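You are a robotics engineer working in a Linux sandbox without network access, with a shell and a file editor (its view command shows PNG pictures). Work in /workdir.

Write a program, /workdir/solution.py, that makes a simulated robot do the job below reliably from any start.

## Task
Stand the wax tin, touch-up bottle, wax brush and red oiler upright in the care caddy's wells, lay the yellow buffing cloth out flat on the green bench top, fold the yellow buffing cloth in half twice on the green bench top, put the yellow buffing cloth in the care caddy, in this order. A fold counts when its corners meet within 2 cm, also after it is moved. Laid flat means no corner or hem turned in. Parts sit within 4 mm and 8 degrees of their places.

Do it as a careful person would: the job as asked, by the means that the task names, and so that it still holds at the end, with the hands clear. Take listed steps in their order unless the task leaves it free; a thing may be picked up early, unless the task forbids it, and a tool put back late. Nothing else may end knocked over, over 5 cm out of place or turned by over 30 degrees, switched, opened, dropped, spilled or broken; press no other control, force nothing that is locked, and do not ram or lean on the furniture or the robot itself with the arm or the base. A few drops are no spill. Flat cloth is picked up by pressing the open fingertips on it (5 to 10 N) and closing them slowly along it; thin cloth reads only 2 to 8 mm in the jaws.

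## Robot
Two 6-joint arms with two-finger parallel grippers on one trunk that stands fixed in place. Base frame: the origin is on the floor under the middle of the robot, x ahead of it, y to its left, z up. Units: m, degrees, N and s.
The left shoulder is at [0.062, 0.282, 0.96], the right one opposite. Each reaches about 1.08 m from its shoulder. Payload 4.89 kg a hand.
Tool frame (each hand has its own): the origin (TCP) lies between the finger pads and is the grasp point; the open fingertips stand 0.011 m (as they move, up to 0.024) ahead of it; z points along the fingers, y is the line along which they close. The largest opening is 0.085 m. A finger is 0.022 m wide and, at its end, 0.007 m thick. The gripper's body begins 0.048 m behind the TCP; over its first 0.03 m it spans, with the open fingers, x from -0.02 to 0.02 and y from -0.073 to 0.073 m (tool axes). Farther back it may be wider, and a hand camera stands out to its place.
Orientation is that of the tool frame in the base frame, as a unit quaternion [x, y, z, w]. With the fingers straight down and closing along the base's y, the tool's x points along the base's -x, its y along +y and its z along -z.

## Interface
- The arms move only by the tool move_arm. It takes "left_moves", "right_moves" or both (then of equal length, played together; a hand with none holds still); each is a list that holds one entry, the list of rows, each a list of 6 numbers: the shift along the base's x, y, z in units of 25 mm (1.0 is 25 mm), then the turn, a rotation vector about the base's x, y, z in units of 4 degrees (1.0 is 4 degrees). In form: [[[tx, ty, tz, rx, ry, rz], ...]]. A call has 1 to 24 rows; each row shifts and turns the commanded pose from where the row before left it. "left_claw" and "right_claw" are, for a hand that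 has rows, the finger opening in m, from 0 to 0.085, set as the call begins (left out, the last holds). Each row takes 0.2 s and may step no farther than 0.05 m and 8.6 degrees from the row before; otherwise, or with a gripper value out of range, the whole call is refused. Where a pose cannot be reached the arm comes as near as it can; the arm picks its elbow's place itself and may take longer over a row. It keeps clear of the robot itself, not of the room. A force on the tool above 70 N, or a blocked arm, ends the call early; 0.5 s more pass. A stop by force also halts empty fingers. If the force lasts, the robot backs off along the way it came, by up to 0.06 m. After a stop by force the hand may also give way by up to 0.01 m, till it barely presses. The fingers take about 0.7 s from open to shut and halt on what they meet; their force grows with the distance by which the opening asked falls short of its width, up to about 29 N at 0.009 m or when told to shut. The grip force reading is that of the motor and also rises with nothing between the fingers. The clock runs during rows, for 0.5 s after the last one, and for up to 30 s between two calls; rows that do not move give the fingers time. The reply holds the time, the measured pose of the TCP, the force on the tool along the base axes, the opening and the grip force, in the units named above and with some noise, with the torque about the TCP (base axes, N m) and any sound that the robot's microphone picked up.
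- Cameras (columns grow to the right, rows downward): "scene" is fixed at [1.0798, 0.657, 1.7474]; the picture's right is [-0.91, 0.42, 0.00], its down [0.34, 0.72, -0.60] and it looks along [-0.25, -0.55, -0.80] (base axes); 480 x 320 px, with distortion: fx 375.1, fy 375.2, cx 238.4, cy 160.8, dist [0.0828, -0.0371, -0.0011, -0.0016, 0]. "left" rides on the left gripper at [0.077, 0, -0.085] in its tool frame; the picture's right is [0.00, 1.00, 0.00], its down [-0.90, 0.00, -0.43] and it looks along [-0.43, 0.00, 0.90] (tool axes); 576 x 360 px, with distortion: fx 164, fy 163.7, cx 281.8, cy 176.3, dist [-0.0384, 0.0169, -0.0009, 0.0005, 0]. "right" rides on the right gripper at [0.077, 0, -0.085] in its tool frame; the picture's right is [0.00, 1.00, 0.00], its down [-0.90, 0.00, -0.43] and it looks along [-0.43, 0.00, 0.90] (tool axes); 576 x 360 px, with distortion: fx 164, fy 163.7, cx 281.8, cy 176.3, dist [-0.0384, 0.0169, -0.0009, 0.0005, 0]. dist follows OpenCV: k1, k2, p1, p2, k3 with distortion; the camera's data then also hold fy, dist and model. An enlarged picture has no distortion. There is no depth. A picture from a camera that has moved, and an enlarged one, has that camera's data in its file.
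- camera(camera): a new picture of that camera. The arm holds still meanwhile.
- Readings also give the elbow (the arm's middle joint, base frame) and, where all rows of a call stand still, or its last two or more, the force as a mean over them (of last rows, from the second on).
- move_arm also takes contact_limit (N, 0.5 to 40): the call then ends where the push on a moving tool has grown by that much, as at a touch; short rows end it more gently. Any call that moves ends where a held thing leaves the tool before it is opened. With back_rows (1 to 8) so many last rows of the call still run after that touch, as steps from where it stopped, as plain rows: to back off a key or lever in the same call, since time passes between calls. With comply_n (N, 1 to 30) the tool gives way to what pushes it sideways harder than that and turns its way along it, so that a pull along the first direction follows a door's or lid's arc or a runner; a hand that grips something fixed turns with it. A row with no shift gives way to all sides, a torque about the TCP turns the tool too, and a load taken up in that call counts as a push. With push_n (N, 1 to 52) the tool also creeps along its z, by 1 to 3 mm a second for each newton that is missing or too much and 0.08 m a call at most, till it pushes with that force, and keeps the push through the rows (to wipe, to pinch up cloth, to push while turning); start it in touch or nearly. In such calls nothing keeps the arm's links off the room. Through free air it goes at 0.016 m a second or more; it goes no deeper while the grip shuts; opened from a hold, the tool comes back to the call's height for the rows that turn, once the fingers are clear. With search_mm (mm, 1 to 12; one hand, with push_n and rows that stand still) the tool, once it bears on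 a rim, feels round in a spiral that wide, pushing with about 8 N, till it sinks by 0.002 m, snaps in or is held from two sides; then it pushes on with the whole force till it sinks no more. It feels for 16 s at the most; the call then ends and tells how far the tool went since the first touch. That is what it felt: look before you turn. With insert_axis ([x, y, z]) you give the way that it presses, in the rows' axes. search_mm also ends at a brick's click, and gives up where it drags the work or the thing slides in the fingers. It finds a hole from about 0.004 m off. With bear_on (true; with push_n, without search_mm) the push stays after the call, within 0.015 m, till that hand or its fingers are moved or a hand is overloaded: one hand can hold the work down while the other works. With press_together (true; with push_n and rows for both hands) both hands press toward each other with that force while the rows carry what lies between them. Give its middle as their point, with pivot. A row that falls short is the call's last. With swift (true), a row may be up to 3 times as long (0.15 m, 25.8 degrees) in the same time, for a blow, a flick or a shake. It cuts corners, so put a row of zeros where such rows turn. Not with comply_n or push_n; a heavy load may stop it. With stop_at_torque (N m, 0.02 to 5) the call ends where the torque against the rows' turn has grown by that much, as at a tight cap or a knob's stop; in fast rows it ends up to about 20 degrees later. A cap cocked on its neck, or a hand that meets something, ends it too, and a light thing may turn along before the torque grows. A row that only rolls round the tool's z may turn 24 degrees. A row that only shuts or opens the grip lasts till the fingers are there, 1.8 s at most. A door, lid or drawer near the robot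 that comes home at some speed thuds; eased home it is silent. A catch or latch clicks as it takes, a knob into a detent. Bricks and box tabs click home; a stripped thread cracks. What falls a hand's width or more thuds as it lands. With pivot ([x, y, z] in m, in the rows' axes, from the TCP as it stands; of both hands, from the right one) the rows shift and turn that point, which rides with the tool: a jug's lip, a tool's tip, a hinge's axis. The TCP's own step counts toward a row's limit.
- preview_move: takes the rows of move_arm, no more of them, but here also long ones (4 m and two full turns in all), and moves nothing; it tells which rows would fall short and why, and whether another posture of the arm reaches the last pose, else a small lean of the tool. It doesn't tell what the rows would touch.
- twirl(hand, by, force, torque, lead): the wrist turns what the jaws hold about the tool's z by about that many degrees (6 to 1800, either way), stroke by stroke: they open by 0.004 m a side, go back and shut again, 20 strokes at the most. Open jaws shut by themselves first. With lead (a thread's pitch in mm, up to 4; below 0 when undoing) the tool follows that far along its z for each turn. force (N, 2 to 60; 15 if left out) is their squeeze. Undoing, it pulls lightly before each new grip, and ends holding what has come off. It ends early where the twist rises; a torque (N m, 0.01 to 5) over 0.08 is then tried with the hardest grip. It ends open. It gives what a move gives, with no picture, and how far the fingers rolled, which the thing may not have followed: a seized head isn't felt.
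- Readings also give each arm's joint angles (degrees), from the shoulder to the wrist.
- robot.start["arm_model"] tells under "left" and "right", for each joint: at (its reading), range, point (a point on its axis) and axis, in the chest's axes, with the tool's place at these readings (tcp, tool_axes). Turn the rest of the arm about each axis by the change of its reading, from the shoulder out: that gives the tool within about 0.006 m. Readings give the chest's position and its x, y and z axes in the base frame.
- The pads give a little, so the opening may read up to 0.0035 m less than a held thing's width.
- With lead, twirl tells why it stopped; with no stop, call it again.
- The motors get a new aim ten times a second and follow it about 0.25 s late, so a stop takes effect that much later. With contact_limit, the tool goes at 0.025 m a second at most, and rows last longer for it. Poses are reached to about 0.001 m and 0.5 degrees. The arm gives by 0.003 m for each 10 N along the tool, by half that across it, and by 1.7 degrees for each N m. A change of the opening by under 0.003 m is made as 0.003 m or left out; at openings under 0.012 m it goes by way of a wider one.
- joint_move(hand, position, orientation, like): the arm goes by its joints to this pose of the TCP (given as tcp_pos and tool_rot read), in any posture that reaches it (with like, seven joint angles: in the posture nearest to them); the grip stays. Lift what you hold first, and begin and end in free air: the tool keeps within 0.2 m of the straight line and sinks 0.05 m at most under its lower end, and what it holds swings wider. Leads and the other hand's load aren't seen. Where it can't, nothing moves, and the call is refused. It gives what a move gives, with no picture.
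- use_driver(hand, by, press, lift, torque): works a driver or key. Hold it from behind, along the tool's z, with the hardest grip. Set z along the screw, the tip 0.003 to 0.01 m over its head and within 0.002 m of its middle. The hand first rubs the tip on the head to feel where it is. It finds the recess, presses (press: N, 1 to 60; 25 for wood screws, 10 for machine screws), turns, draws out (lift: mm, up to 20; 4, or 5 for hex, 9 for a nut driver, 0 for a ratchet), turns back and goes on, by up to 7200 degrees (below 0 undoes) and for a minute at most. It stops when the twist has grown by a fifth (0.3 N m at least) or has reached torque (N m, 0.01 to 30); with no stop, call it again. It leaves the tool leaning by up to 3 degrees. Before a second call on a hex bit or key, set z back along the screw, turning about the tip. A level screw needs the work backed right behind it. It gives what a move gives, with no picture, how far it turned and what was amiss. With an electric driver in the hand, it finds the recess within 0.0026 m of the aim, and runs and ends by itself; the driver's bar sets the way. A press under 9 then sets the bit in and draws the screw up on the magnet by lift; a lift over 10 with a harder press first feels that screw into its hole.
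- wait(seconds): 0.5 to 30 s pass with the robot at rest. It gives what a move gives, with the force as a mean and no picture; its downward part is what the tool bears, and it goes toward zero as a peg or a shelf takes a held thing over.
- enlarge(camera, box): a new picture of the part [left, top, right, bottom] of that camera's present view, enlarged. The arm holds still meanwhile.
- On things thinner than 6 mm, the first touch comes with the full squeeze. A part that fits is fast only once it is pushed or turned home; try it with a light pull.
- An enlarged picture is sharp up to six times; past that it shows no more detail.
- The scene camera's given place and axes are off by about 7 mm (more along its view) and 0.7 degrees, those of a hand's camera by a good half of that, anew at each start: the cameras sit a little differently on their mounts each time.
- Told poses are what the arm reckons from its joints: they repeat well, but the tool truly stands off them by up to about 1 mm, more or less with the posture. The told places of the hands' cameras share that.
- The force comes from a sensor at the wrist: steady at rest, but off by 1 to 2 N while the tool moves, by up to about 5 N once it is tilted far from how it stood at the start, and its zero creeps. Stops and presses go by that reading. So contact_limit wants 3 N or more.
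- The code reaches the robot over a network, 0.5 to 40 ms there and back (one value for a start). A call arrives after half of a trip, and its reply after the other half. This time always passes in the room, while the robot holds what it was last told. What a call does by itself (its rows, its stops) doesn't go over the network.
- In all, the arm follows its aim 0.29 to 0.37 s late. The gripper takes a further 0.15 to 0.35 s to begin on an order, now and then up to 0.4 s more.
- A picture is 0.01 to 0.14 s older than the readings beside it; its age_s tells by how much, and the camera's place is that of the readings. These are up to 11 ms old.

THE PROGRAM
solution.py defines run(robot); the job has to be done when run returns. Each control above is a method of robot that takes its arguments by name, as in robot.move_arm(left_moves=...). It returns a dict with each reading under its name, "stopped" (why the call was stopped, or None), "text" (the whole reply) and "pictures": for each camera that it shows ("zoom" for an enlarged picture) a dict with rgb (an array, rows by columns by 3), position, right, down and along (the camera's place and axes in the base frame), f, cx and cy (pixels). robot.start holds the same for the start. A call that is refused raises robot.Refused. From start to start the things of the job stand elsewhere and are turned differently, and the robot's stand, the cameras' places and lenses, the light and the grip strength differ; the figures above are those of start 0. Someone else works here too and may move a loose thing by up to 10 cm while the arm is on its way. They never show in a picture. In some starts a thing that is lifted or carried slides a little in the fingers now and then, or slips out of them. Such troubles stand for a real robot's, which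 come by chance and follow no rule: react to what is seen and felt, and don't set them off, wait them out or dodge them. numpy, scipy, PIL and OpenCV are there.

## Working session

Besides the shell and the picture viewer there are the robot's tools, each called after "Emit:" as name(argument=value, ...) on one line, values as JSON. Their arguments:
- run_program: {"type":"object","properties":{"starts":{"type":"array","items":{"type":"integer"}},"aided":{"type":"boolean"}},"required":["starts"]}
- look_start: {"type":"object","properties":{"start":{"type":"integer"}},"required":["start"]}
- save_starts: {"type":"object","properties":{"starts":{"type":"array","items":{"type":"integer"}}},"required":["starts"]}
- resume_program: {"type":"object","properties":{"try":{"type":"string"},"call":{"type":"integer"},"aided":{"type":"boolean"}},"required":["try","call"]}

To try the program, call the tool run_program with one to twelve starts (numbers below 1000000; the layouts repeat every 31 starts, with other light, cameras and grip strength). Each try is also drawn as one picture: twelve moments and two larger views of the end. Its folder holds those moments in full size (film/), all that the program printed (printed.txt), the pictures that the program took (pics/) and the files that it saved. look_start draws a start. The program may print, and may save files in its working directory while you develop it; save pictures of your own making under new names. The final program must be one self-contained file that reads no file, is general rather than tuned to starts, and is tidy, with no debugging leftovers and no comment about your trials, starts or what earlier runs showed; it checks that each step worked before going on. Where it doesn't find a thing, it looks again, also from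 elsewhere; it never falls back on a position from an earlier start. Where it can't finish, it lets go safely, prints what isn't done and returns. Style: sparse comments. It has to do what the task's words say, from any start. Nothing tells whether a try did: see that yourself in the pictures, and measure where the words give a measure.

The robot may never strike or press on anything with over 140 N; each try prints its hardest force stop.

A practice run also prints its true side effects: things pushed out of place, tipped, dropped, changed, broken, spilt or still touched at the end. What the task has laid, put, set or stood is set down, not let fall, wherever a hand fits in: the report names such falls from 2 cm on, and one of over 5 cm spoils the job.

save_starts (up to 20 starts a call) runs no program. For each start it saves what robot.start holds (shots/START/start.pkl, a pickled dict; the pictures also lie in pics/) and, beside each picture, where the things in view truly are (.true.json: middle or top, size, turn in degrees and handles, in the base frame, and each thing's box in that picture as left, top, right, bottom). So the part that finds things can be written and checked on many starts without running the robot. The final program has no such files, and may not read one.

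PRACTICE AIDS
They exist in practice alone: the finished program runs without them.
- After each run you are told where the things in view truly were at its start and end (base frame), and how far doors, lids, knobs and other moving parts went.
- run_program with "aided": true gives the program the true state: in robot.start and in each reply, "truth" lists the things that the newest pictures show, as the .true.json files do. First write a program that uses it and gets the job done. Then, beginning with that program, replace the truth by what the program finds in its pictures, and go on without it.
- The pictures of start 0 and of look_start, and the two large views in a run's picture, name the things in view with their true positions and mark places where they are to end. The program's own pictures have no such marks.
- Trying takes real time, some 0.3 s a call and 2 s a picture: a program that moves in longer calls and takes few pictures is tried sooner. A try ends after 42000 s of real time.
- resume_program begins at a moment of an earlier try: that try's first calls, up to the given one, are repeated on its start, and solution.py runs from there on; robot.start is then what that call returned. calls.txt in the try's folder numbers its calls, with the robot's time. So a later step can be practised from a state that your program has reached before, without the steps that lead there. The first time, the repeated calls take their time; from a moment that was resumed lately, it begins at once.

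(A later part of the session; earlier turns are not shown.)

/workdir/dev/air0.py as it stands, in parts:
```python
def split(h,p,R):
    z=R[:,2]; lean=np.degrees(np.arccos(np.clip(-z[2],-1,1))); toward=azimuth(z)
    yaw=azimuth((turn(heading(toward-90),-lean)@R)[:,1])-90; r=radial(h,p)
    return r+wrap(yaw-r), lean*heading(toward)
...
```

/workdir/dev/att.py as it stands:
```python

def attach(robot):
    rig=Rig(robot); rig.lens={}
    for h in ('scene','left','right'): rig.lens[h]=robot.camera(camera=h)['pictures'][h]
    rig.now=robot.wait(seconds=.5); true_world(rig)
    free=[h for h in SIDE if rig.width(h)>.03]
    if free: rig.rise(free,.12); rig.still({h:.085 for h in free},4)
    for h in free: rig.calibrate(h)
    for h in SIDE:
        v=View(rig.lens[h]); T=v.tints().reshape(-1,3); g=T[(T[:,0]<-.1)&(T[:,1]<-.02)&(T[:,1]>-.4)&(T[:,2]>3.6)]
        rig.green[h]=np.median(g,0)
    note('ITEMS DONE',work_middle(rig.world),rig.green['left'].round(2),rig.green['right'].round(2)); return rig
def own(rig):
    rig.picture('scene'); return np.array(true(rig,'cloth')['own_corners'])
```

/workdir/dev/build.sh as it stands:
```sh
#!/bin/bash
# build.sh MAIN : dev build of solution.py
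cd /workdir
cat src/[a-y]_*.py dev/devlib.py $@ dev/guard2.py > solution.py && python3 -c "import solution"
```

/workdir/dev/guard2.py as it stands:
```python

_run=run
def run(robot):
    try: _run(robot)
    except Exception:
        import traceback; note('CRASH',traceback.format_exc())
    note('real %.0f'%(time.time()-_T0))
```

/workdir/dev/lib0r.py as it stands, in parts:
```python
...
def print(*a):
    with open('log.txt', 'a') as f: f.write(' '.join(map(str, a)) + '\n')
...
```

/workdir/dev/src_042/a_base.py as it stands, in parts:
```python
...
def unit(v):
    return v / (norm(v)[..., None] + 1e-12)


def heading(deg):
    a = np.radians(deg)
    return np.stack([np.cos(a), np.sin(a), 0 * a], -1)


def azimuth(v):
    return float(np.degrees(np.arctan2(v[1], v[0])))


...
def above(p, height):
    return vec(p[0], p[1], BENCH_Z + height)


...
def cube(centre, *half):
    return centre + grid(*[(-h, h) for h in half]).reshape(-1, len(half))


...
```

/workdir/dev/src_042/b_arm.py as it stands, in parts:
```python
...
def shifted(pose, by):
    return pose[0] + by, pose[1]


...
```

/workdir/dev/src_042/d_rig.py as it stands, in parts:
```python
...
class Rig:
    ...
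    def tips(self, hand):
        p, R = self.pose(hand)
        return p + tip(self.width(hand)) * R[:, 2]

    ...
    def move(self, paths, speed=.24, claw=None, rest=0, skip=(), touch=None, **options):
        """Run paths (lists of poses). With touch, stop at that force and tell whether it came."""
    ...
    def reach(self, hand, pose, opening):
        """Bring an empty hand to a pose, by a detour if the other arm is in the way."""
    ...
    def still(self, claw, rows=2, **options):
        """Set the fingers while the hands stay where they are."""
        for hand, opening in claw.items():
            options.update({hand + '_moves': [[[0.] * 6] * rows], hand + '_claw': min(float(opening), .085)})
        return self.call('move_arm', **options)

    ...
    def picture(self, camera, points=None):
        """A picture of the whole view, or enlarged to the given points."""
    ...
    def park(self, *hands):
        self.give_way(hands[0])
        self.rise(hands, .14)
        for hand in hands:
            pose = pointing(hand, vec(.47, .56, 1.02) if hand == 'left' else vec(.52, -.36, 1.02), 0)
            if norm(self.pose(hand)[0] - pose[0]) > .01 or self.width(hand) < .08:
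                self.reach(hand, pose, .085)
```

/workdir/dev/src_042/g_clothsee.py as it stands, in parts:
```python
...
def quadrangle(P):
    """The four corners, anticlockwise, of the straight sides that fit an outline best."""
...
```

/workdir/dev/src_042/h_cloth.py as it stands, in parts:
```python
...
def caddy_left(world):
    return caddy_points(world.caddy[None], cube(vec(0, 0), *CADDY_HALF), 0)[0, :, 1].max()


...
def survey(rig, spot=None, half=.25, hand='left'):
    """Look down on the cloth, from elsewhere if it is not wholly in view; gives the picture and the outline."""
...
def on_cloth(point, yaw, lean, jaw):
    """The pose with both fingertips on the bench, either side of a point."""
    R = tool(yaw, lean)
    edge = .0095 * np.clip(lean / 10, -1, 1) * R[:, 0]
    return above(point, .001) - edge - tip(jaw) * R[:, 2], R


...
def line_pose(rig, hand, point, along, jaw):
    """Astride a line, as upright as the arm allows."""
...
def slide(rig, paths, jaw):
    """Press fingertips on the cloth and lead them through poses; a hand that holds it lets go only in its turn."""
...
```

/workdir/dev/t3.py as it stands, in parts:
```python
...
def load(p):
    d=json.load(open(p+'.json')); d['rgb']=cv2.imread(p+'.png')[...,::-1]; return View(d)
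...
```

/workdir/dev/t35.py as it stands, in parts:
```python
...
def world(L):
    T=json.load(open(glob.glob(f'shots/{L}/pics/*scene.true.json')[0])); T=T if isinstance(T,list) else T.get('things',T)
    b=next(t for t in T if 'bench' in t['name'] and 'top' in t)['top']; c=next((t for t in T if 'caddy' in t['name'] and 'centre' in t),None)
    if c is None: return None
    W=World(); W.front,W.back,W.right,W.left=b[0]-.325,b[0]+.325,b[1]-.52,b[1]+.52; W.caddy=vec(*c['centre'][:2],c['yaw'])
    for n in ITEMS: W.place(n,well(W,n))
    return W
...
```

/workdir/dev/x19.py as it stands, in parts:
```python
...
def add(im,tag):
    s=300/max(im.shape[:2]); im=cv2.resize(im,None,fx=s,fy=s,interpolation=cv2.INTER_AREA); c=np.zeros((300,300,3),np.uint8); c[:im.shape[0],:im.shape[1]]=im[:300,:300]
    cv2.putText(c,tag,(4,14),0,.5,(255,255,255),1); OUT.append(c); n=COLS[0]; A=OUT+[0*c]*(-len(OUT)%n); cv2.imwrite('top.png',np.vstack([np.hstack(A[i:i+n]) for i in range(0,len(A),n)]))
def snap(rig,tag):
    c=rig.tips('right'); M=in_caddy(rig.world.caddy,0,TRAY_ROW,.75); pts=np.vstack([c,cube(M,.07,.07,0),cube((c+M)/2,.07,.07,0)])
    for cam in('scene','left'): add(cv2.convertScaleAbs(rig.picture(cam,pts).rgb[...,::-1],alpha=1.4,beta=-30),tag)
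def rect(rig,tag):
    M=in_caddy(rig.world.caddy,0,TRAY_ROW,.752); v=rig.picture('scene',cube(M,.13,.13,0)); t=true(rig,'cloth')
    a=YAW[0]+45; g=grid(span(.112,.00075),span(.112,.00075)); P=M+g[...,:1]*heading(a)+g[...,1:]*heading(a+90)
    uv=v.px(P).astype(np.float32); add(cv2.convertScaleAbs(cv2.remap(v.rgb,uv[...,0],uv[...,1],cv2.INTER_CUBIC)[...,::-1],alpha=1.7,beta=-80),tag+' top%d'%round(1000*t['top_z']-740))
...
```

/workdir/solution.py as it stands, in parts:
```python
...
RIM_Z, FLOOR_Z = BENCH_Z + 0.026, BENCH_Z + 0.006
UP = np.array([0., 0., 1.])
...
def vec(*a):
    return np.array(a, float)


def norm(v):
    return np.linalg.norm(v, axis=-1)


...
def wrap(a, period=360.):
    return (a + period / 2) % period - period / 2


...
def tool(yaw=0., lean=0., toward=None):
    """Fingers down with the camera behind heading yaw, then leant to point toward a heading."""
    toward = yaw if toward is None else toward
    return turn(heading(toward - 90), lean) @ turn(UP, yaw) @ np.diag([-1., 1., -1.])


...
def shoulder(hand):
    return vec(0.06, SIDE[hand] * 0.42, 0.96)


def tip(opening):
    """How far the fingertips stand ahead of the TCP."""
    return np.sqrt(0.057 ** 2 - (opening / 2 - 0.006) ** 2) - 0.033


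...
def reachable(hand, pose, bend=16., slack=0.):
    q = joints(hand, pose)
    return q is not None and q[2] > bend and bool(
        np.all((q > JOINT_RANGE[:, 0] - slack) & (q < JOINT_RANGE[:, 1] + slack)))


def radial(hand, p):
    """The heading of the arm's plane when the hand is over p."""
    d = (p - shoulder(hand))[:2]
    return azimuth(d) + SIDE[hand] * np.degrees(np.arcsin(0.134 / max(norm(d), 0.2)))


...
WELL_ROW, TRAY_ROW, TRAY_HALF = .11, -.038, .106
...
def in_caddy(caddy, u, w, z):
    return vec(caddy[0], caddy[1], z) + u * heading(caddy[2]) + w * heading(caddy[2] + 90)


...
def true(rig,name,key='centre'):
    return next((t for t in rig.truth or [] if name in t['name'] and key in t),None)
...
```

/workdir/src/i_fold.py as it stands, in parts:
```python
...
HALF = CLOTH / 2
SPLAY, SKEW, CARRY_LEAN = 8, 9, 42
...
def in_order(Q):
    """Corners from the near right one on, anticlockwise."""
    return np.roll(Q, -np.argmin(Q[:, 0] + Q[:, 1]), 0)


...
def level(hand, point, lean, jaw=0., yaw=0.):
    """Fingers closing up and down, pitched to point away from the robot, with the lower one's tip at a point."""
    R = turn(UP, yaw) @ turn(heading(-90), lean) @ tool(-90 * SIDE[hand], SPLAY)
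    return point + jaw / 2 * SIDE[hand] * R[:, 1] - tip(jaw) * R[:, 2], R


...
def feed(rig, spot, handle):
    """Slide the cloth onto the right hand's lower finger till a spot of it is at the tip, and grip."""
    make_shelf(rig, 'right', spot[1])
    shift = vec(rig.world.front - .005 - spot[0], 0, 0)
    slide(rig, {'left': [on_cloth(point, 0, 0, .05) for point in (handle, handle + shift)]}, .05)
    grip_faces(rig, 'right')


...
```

View /workdir/runs/048_start182/top.png

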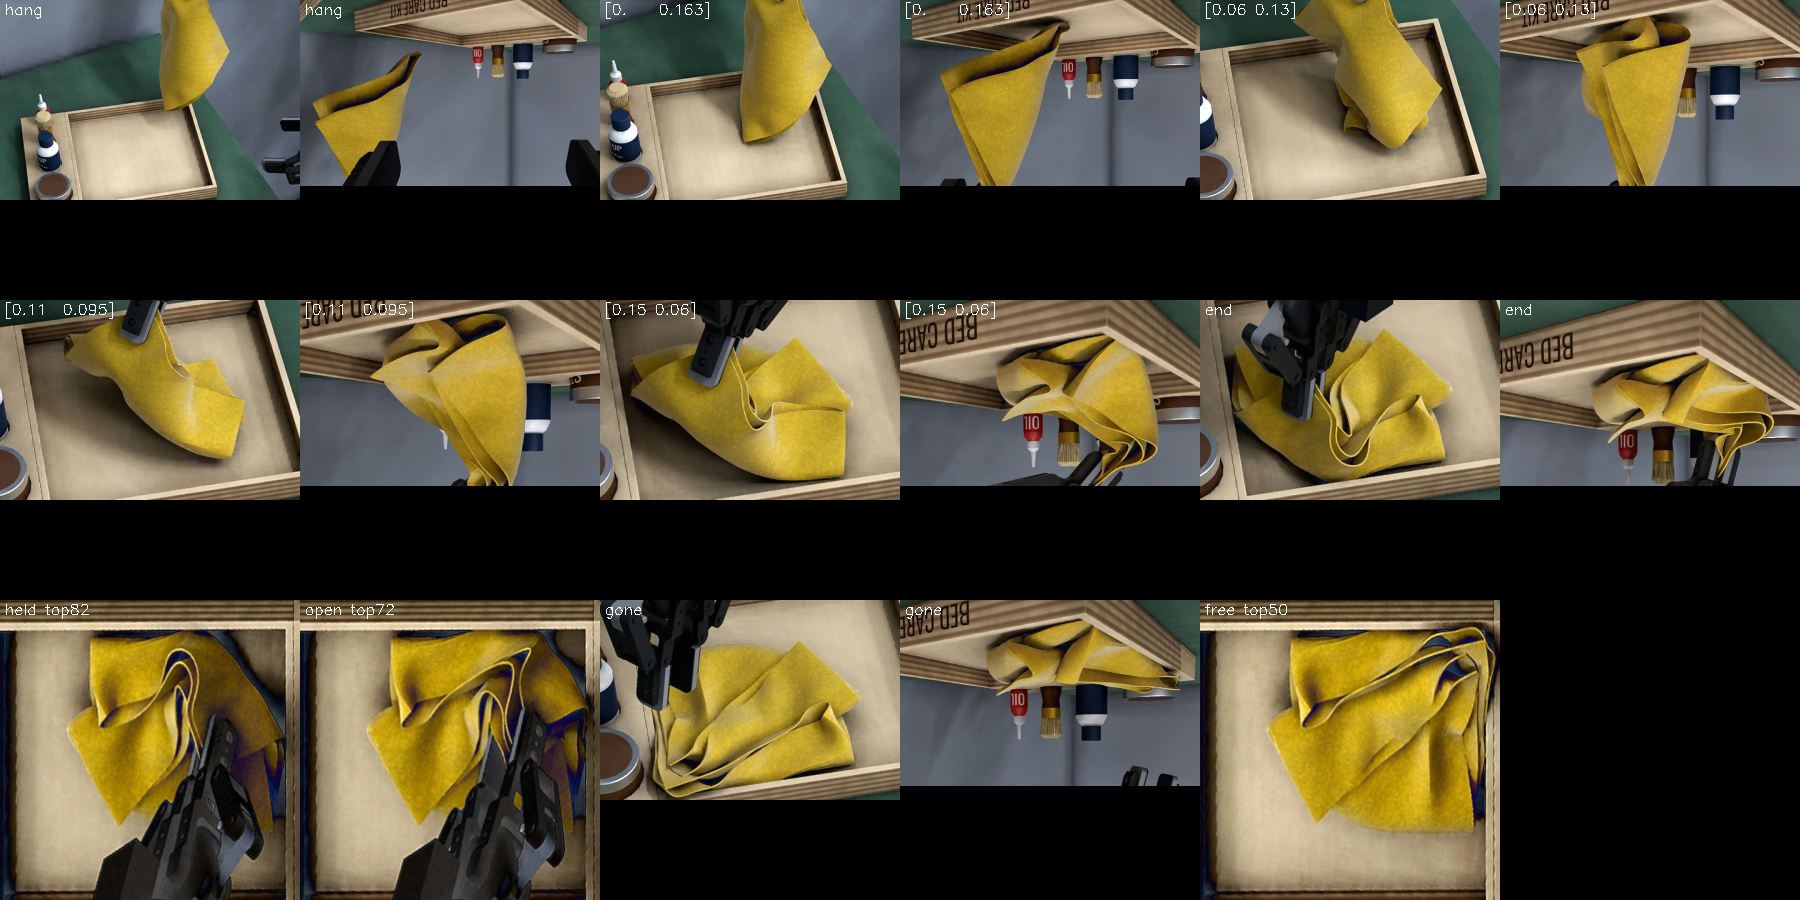

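```bash
cd /workdir; bash dev/build.sh src/z_run.py; python3 - <<'EOF'
import json,glob
from solution import *
seen={}
for d in sorted(glob.glob('shots/*'),key=lambda d:int(d.split('/')[-1])):
    s=int(d.split('/')[-1])%31
    for f in glob.glob(d+'/pics/*scene*.true.json'):
        T=json.load(open(f)); T=T if isinstance(T,list) else T.get('things',T)
        c=[t for t in T if 'caddy' in t['name'] and 'centre' in t]; b=[t for t in T if 'bench' in t['name']]
        if c and s not in seen:
            cd=vec(*c[0]['centre'][:2],c[0]['yaw']); M=in_caddy(cd,0,TRAY_ROW,FLOOR_Z); seen[s]=1
            ln=next((l for l in range(0,76,5) if reachable('left',(M+.03*UP-tip(0)*tool(0,l,radial('left',M))[:,2],tool(radial('left',M)-90,l,radial('left',M))),12)),None)
            print(s,M[:2].round(2),'wells toward %.0f'%wrap(cd[2]+90),'left dist %.2f'%norm((M-shoulder('left'))[:2]),'lean',ln,'right end %.2f'%(b[0]['top'][1]-.52))
EOF
```

```text
0 [ 0.92 -0.23] wells toward 168 left dist 1.08 lean 50 right end -0.55
1 [ 0.87 -0.27] wells toward 49 left dist 1.07 lean 45 right end -0.55
2 [ 0.9  -0.25] wells toward -86 left dist 1.07 lean 45 right end -0.59
3 [ 0.79 -0.22] wells toward -55 left dist 0.97 lean 15 right end -0.65
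4 [ 0.94 -0.24] wells toward 174 left dist 1.11 lean None right end -0.65
5 [ 0.85 -0.22] wells toward -118 left dist 1.02 lean 25 right end -0.65
6 [ 0.87 -0.21] wells toward -118 left dist 1.03 lean 30 right end -0.65
7 [ 0.88 -0.34] wells toward -49 left dist 1.11 lean None right end -0.65
8 [ 0.88 -0.41] wells toward 60 left dist 1.17 lean None right end -0.65
9 [ 0.96 -0.24] wells toward 127 left dist 1.12 lean None right end -0.65
10 [ 0.81 -0.4 ] wells toward 54 left dist 1.11 lean None right end -0.65
11 [ 0.91 -0.24] wells toward 179 left dist 1.07 lean 45 right end -0.59
12 [ 0.87 -0.28] wells toward -180 left dist 1.07 lean 45 right end -0.65
13 [ 0.85 -0.17] wells toward -139 left dist 0.98 lean 15 right end -0.65
14 [ 0.8  -0.34] wells toward -29 left dist 1.06 lean 40 right end -0.65
15 [ 0.84 -0.46] wells toward 53 left dist 1.17 lean None right end -0.65
16 [ 0.97 -0.4 ] wells toward -157 left dist 1.23 lean None right end -0.65
17 [ 0.85 -0.25] wells toward 1 left dist 1.04 lean 30 right end -0.65
18 [ 0.87 -0.37] wells toward -137 left dist 1.13 lean None right end -0.65
19 [ 0.96 -0.32] wells toward -106 left dist 1.16 lean None right end -0.65
20 [ 0.94 -0.19] wells toward -127 left dist 1.07 lean 45 right end -0.59
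21 [ 0.9  -0.31] wells toward 179 left dist 1.11 lean None right end -0.65
22 [ 0.94 -0.41] wells toward 99 left dist 1.21 lean None right end -0.65
23 [ 0.89 -0.43] wells toward 138 left dist 1.19 lean None right end -0.65
24 [ 0.9  -0.16] wells toward -75 left dist 1.03 lean 30 right end -0.65
25 [ 0.83 -0.19] wells toward -113 left dist 0.98 lean 15 right end -0.59
26 [ 0.91 -0.21] wells toward -55 left dist 1.05 lean 35 right end -0.65
27 [ 0.77 -0.35] wells toward -14 left dist 1.05 lean 35 right end -0.65
28 [ 0.86 -0.27] wells toward 49 left dist 1.06 lean 40 right end -0.65
29 [ 0.87 -0.24] wells toward -7 left dist 1.04 lean 30 right end -0.65
30 [ 0.81 -0.37] wells toward 61 left dist 1.09 lean 55 right end -0.65
```

```bash
cd /workdir && cat > dev/x22.py <<'EOF'

def run(robot):
    rig=attach(robot); rig.world.posts['cloth']=[]; W=rig.world
    a,b,c,d=Q=in_order(quadrangle(survey(rig)[1])); M=Q.mean(0); S=HALF/2+.002; ps=np.radians(PSI); ext=S*(np.cos(ps)+np.sin(ps)); r=(S-BT)/np.cos(ps)
    twist=wrap(180+SPLAY-azimuth(a+d-b-c)-PSI); goal=above((W.front+ext+.005,max(M[1],caddy_left(W)+.13)),0)
    slide(rig,{'left':[on_cloth(M,-twist,0,.07),on_cloth(goal,0,0,.07)]},.07)
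    Q=quadrangle(survey(rig)[1]); M=Q.mean(0); spot=M+r*heading(180+SPLAY)
    feed(rig,spot,M-(.015,0,0)); rig.park('left')
    rig.move({'right': [level('right', above((W.front + x, spot[1]), z), lean) for x, z, lean in ((0, .04, 80), (.03, .12, 50), (.08, .26, LEAN))]}, .12)
    M=in_caddy(W.caddy,0,TRAY_ROW,FLOOR_Z); H=r+ext
    yaw=min(W.caddy[2]+PSI+vec(0,90,180,270),key=lambda y:abs(wrap(y-180-radial('right',M)))); YAW[0]=yaw+45-PSI
    end=M+(r-.002)*heading(yaw)+.014*UP
    def P(back,height,lean=LEAN):
        R=tool(yaw-90,lean,yaw+180); return end-back*heading(yaw)+height*UP-tip(0)*R[:,2],R
    def go(*stops,v=.1,rest=0): rig.move({'right':[P(*s) for s in stops]},v,rest=rest,skip=['caddy'])
    go((H-.02,H+.09),v=.15); print('hang',rig.n,H)
    for d in np.arange(.24,.5,.03):
        with suppress(Trouble):
            w=M+d*unit((shoulder('left')-M)*(1,1,0))+.12*UP; rig.reach('left',(w,tool(azimuth(M-w),70)),.085); break
    play(rig,go,H)
    rig.still({'right':.03},4); go((-.02,.035,35),(-.02,.1,35)); rig.park('right'); rect(rig,'free'); print(((own(rig)-(0,0,.74))*1000).round().tolist())
EOF
cat > dev/x20.py <<'EOF'
PSI,BT,LEAN=0,.026,25
def play(rig,go,H):
    for k,l in enumerate((25,8,42)):
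        if k: go((.08,H+.05,l),v=.15)
        go((H-.02,H+.01,l),rest=3); snap(rig,'hang %d'%l); go((H-.025,H-.035,l),(H-.06,.065,l)); snap(rig,'.065'); go((.04,.035,35),(0,0,35)); rect(rig,''); add(rig.picture('left',cube(rig.tips('right'),.08,.08,.01)).rgb[::-1,::-1,::-1].copy(),'')
EOF
bash dev/build.sh dev/att.py dev/x19.py dev/x22.py dev/x20.py
```

```text
(no output)
```

Emit:
resume_program(try="042_start182", call=379, aided=true)

```text
start 182: the program ran to its end; ended at 671 s after 69 calls; force stops 0; side effects: none; picture: runs/049_start182/film.png
truly, at the start (base frame, m): care caddy middle [0.806, -0.357, 0.753], turned -104.0 degrees; small wax tin middle [0.822, -0.093, 0.76], turned 13.0 degrees; touch-up bottle middle [0.774, 0.188, 0.783], turned 59.0 degrees; wax brush middle [0.851, 0.023, 0.782], turned -12.0 degrees; red oiler middle [0.894, -0.078, 0.782], turned -155.0 degrees; yellow buffing cloth middle [0.905, 0.187, 0.762], its own corners [[0.848, 0.184, 0.741], [0.898, 0.104, 0.741], [0.845, 0.149, 0.759], [0.899, 0.318, 0.741]], 18% lying open; green bench top top [0.92, -0.125, 0.74], turned -90.0 degrees; care caddy top [0.769, -0.348, 0.746], turned -104.0 degrees
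truly, at the end (base frame, m): care caddy middle [0.806, -0.357, 0.753], turned -104.0 degrees; small wax tin middle [0.931, -0.31, 0.766], turned 7.0 degrees; touch-up bottle middle [0.915, -0.376, 0.789], turned 71.0 degrees; wax brush middle [0.902, -0.427, 0.788], turned 17.0 degrees; red oiler middle [0.89, -0.472, 0.788], turned -122.0 degrees; yellow buffing cloth middle [0.764, -0.352, 0.754], its own corners [[0.665, -0.398, 0.752], [0.705, -0.376, 0.749], [0.679, -0.369, 0.747], [0.686, -0.401, 0.749]], 24% lying open; green bench top top [0.92, -0.125, 0.74], turned -90.0 degrees; care caddy top [0.769, -0.348, 0.746], turned -104.0 degrees
hang 29 0.14600000000000002
[[665.0, -398.0, 12.0], [705.0, -376.0, 9.0], [679.0, -369.0, 7.0], [686.0, -401.0, 9.0]]
```

View /workdir/runs/049_start182/top.png

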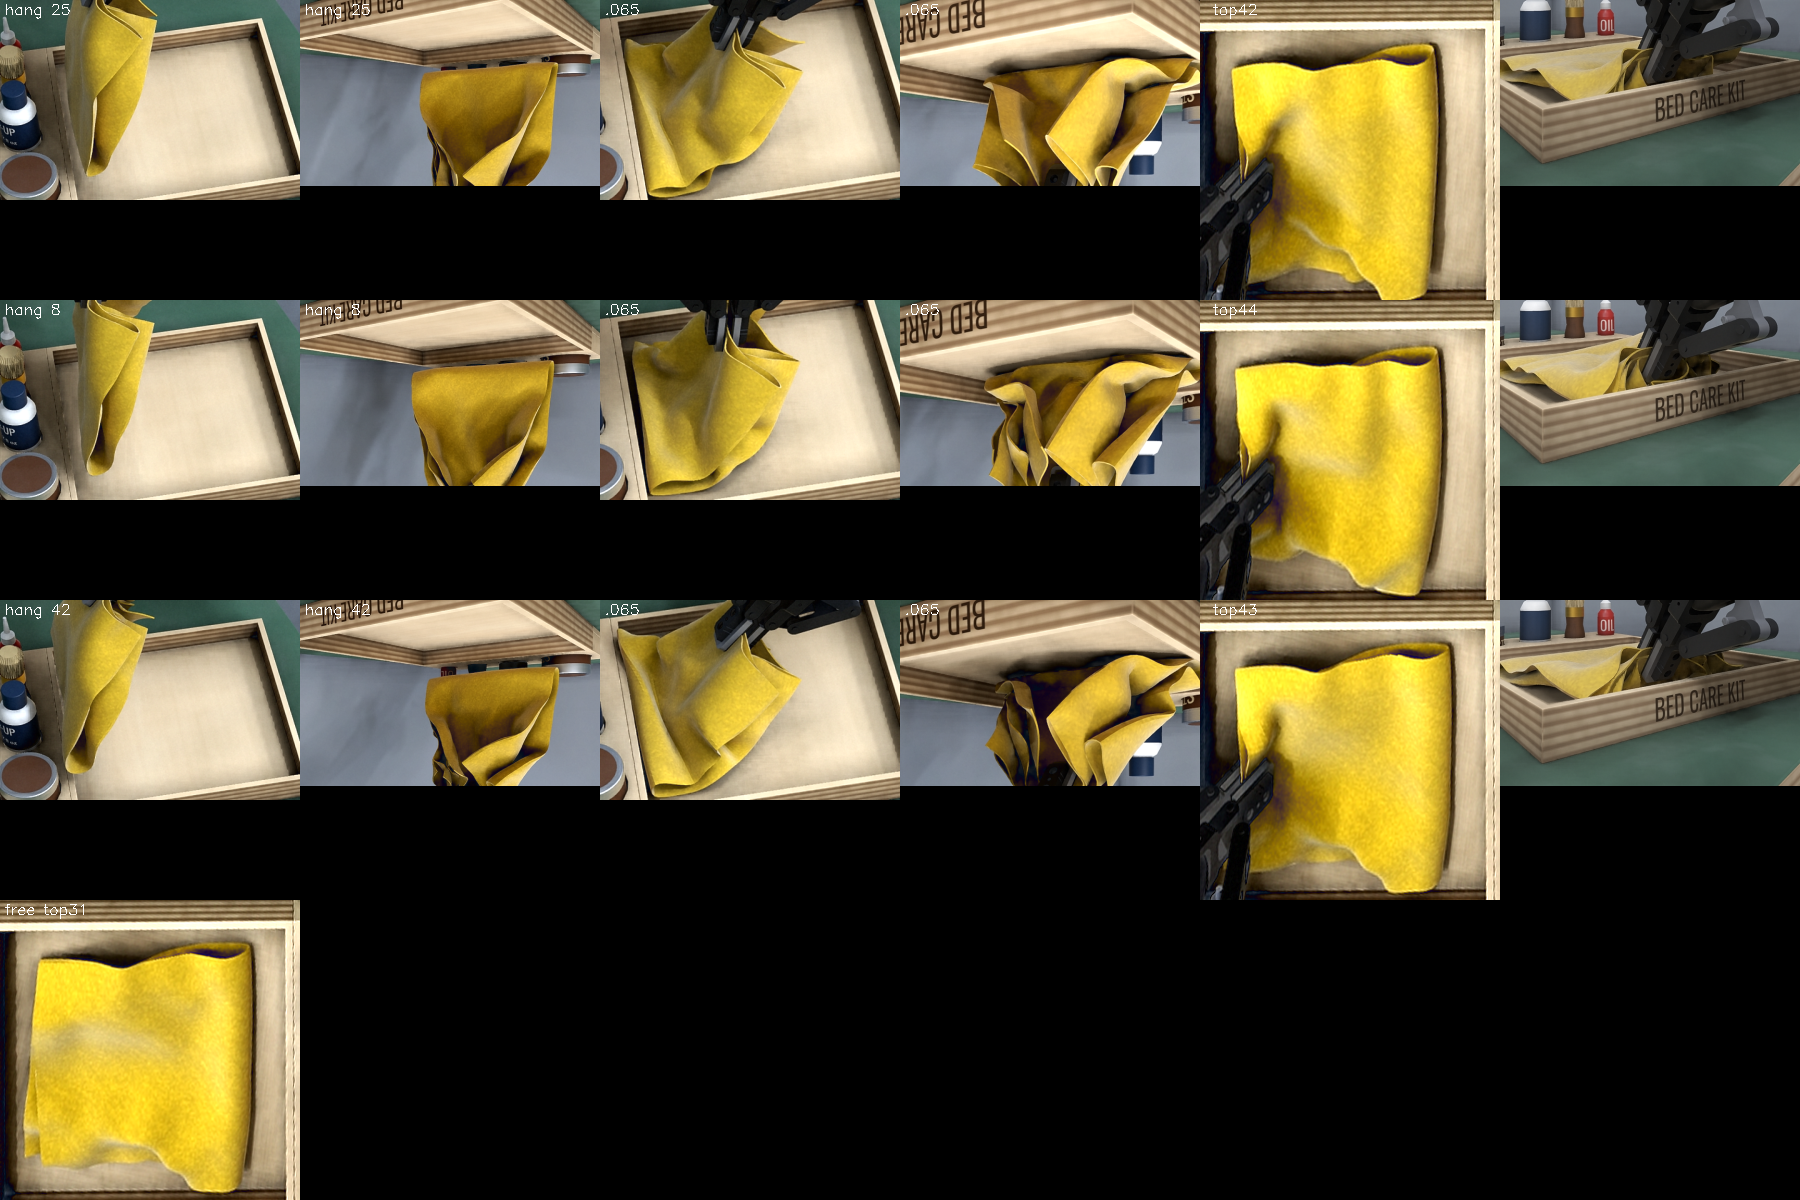

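```bash
cd /workdir; cat > dev/x20.py <<'EOF'
OFF=.09
def play(rig,go,H):
    k=OFF/np.sqrt(2); n=heading(YAW[0]-45); M=in_caddy(rig.world.caddy,0,TRAY_ROW,FLOOR_Z)
    def g(*S,**o): go(*[(b-k,h,l,0,-k) for b,h,l in S],**o)
    g((H-.02,H+.02,42),rest=3); g((H-.06,H-.04,42),(H-.064,.1,42)); snap(rig,'.1'); g((H-.065,.08,42),(.06,.06,35)); snap(rig,'.06'); g((0,.005,35)); snap(rig,'end')
    rig.still({'right':.03},4); g((-.02,.035,35),(-.02,.1,35)); rect(rig,'free'); print(((own(rig)-(0,0,.74))*1000).round().tolist())
    p=M+(OFF-.045)*n; pose=shifted(line_pose(rig,'right',p,n,.07),.006*UP)
    slide(rig,{'right':[pose,shifted(pose,-(OFF+.005)*n)]},.07); rig.park('right'); rect(rig,'slid'); print(((own(rig)-(0,0,.74))*1000).round().tolist())
    add(rig.picture('left',cube(M,.09,.09,0)).rgb[::-1,::-1,::-1].copy(),''); add(rig.picture('scene',cube(M,.1,.1,0)).rgb[...,::-1].copy(),'')
EOF
bash dev/build.sh dev/att.py dev/x19.py dev/x20.py
```

```text
(no output)
```

Emit:
resume_program(try="042_start182", call=403, aided=true)

```text
start 182: the program ran to its end; ended at 668 s after 33 calls; force stops 0; side effects: none; picture: runs/050_start182/film.png
truly, at the start (base frame, m): care caddy middle [0.806, -0.357, 0.753], turned -104.0 degrees; small wax tin middle [0.822, -0.093, 0.76], turned 13.0 degrees; touch-up bottle middle [0.774, 0.188, 0.783], turned 59.0 degrees; wax brush middle [0.851, 0.023, 0.782], turned -12.0 degrees; red oiler middle [0.894, -0.078, 0.782], turned -155.0 degrees; yellow buffing cloth middle [0.905, 0.187, 0.762], its own corners [[0.848, 0.184, 0.741], [0.898, 0.104, 0.741], [0.845, 0.149, 0.759], [0.899, 0.318, 0.741]], 18% lying open; green bench top top [0.92, -0.125, 0.74], turned -90.0 degrees; care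 caddy top [0.769, -0.348, 0.746], turned -104.0 degrees
truly, at the end (base frame, m): care caddy middle [0.806, -0.357, 0.753], turned -104.0 degrees; small wax tin middle [0.931, -0.31, 0.766], turned 7.0 degrees; touch-up bottle middle [0.915, -0.376, 0.789], turned 71.0 degrees; wax brush middle [0.902, -0.427, 0.788], turned 17.0 degrees; red oiler middle [0.89, -0.472, 0.788], turned -122.0 degrees; yellow buffing cloth middle [0.745, -0.355, 0.751], its own corners [[0.647, -0.408, 0.752], [0.647, -0.407, 0.75], [0.646, -0.413, 0.747], [0.657, -0.412, 0.752]], 26% lying open; green bench top top [0.92, -0.125, 0.74], turned -90.0 degrees; care caddy top [0.769, -0.348, 0.746], turned -104.0 degrees
[[574.0, -377.0, 18.0], [576.0, -375.0, 15.0], [573.0, -381.0, 6.0], [580.0, -381.0, 17.0]]
[[647.0, -408.0, 12.0], [647.0, -407.0, 10.0], [646.0, -413.0, 7.0], [657.0, -412.0, 12.0]]
```

View /workdir/runs/050_start182/top.png

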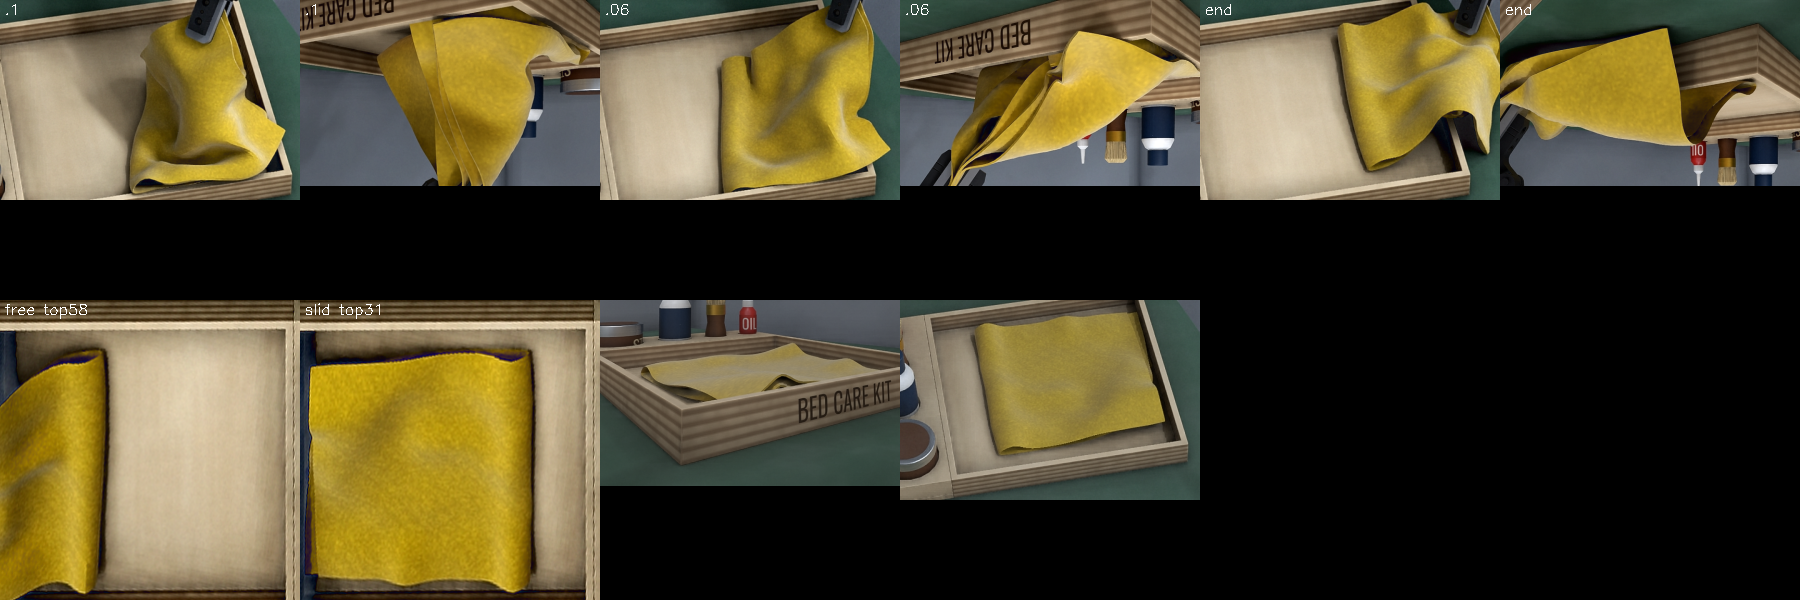

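```bash
cd /workdir && diff dev/src_033/h_cloth.py src/h_cloth.py | grep '^<' | cut -c1-170; diff dev/src_033/g_clothsee.py src/g_clothsee.py | grep '^<' | cut -c1-170; grep -B6 "would meet" runs/042_start192/log.txt | grep -E "corner|taut|meet|pinch" | cut -c1-130; grep -c "would meet" runs/03[35]_*/log.txt | tr '\n' ' ' | sed 's/runs.//g; s/.log.txt//g; s/start//g'
```

```text
< def corner_pose(rig, hand, corner, facing, slant, jaw=JAW):
<     options = [(abs(wrap(yaw - facing)) / 2 + abs(lean - slant), side, yaw, lean) for side in (1, -1) for lean in range(-39, 40, 3)
<                for yaw in azimuth(corner.inward) + side * half + vec(0, 180)]
<         point = corner.point + INSET * heading(hem) + (jaw / 2 - .002) * heading(hem - 90 * side)
<         pose = on_cloth(point, yaw, lean, jaw)
<                 and rig.world.clearance(arm_balls(hand, pose, jaw)) > .003):
<     """Press the open fingertips on the cloth and close them along it."""
<     return all(holds(rig, hand) for hand in poses)
< def pinch(rig, hand, corner, facing, slant=0):
<         rig.reach(hand, shifted(corner_pose(rig, hand, corner, facing, slant, jaw), .09 * UP), .07)
<         corner = closer_look(rig, hand, corner)
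<         if press_and_close(rig, {hand: corner_pose(rig, hand, corner, facing, slant, jaw)}, jaw):
<     length, slant = max(norm(line), .2), azimuth(line)
<     if length > norm(line) and rig.move({hand: [shifted(rig.pose(hand), s * (length * unit(line) - line) / 2)]
<                                          for hand, s in SIDE.items()}, .015, touch=4):
<         raise Trouble('the hands hold the cloth too close together')
<     slack = np.clip(length - .01, .2, .33)
< def take_tip(rig, hand, spot, way, facing):
<     return pinch(rig, hand, max(tips, key=lambda c: c.point @ way / .012 - c.flaw, default=Corner(spot, -way, 90, 0)), facing)
<     """Hang the cloth up, trail it and take its end, hand over hand, till opposite corners are held."""
<         whole = last or length > .365
<         corner = take_tip(rig, hand, spot + .06 * way, -way, -60 * SIDE[hand])
<             return
<     take_tip(rig, 'left', middle + (.04, 0, 0), vec(1, 0, 0), -135)
<     paths = {}
<         there = vec(rig.world.front + CLOTH, (left[1] + right[1] + s * (norm(left - right) + .001)) / 2, 0)
<         options = [[on_cloth(point, radial(hand, there), lean, .03) for point in (here, there)] for lean in range(0, 50, 3)]
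<         paths[hand] = next((path for path in options if reachable(hand, shifted(path[1], .07 * UP))), options[-1])
< def make_room(a, b):
<     """How far two hands lean apart to take corners that lie close together."""
<     return np.interp(norm(a.point - b.point), (.15, .25), (21, 0))
< 
< 
<                 poses = [corner_pose(rig, hand, c, azimuth(-SIDE[hand] * line), make_room(a, b)) for hand, c in zip(SIDE, (a, b))]
<     keeper = next((hand for hand in held if rig.tips(hand)[2] > BENCH_Z + .03 or rig.tips(hand)[0] < rig.world.front - .02), None)
<             let_go(rig, hand, jaw=max(rig.width(hand), JAW))
<             promising = area(P) > .45 * CLOTH ** 2 and passes < 7 and mishaps < 3
<             pairs = hem_pairs(rig, corners[:8], .3 if passes else .15) if promising else []
<                 pinch(rig, 'left', a, azimuth(b.point - a.point), make_room(a, b))
<                 pinch(rig, 'right', b, azimuth(a.point - b.point), make_room(a, b))
<             if length > .315:
< Corner = namedtuple('Corner', 'point inward angle flaw')
<         found.append(Corner(point, inward, opening, flaw))
<     """How far an outline is from a rectangle with sharp corners; up to 1 it is one."""
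<     return max(bluntness(P, Q).max() / .008, abs(errors).max() / .009, skew / .03, abs(area(P) - area(Q)) / .002)
   corner right [0.683 0.084] az 43 angle 93 flaw 0.5 true 0 off [ 0.  1. -1.]
   pinch right 0.0024 lean 0
   taut 0.292 0.0032 0.0024 yaws -99 130 F -2.1 1.9
TROUBLE the arms would meet at [0.59 0.07 1.05]
   taut 0.420 0.0015 0.0028 yaws -37 53 F -3.9 4.0
   corner left [0.731 0.077] az 170 angle 119 flaw 2.8 true 3 off [ -6. 110.   5.]
   pinch left 0.0024 lean 33
TROUBLE the arms would meet at [0.71 0.12 0.88]
   taut 0.348 0.0071 0.0024 yaws 65 55 F -4.0 5.1
   corner left [0.678 0.155] az 178 angle 177 flaw 18.9 true 1 off [-10.  42.  -1.]
   pinch left 0.0041 lean 18
TROUBLE the arms would meet at [0.66 0.16 0.87]
033_125:1 033_126:0 033_127:0 033_130:10 033_133:0 033_137:0 033_141:0 033_144:0 033_146:0 033_148:0 033_153:0 033_154:0 035_155:0 035_157:0 035_159:0 035_160:2 035_165:1 035_166:1 035_167:0 035_168:0 035_169:1 035_170:0 035_171:1 035_173:0 
```

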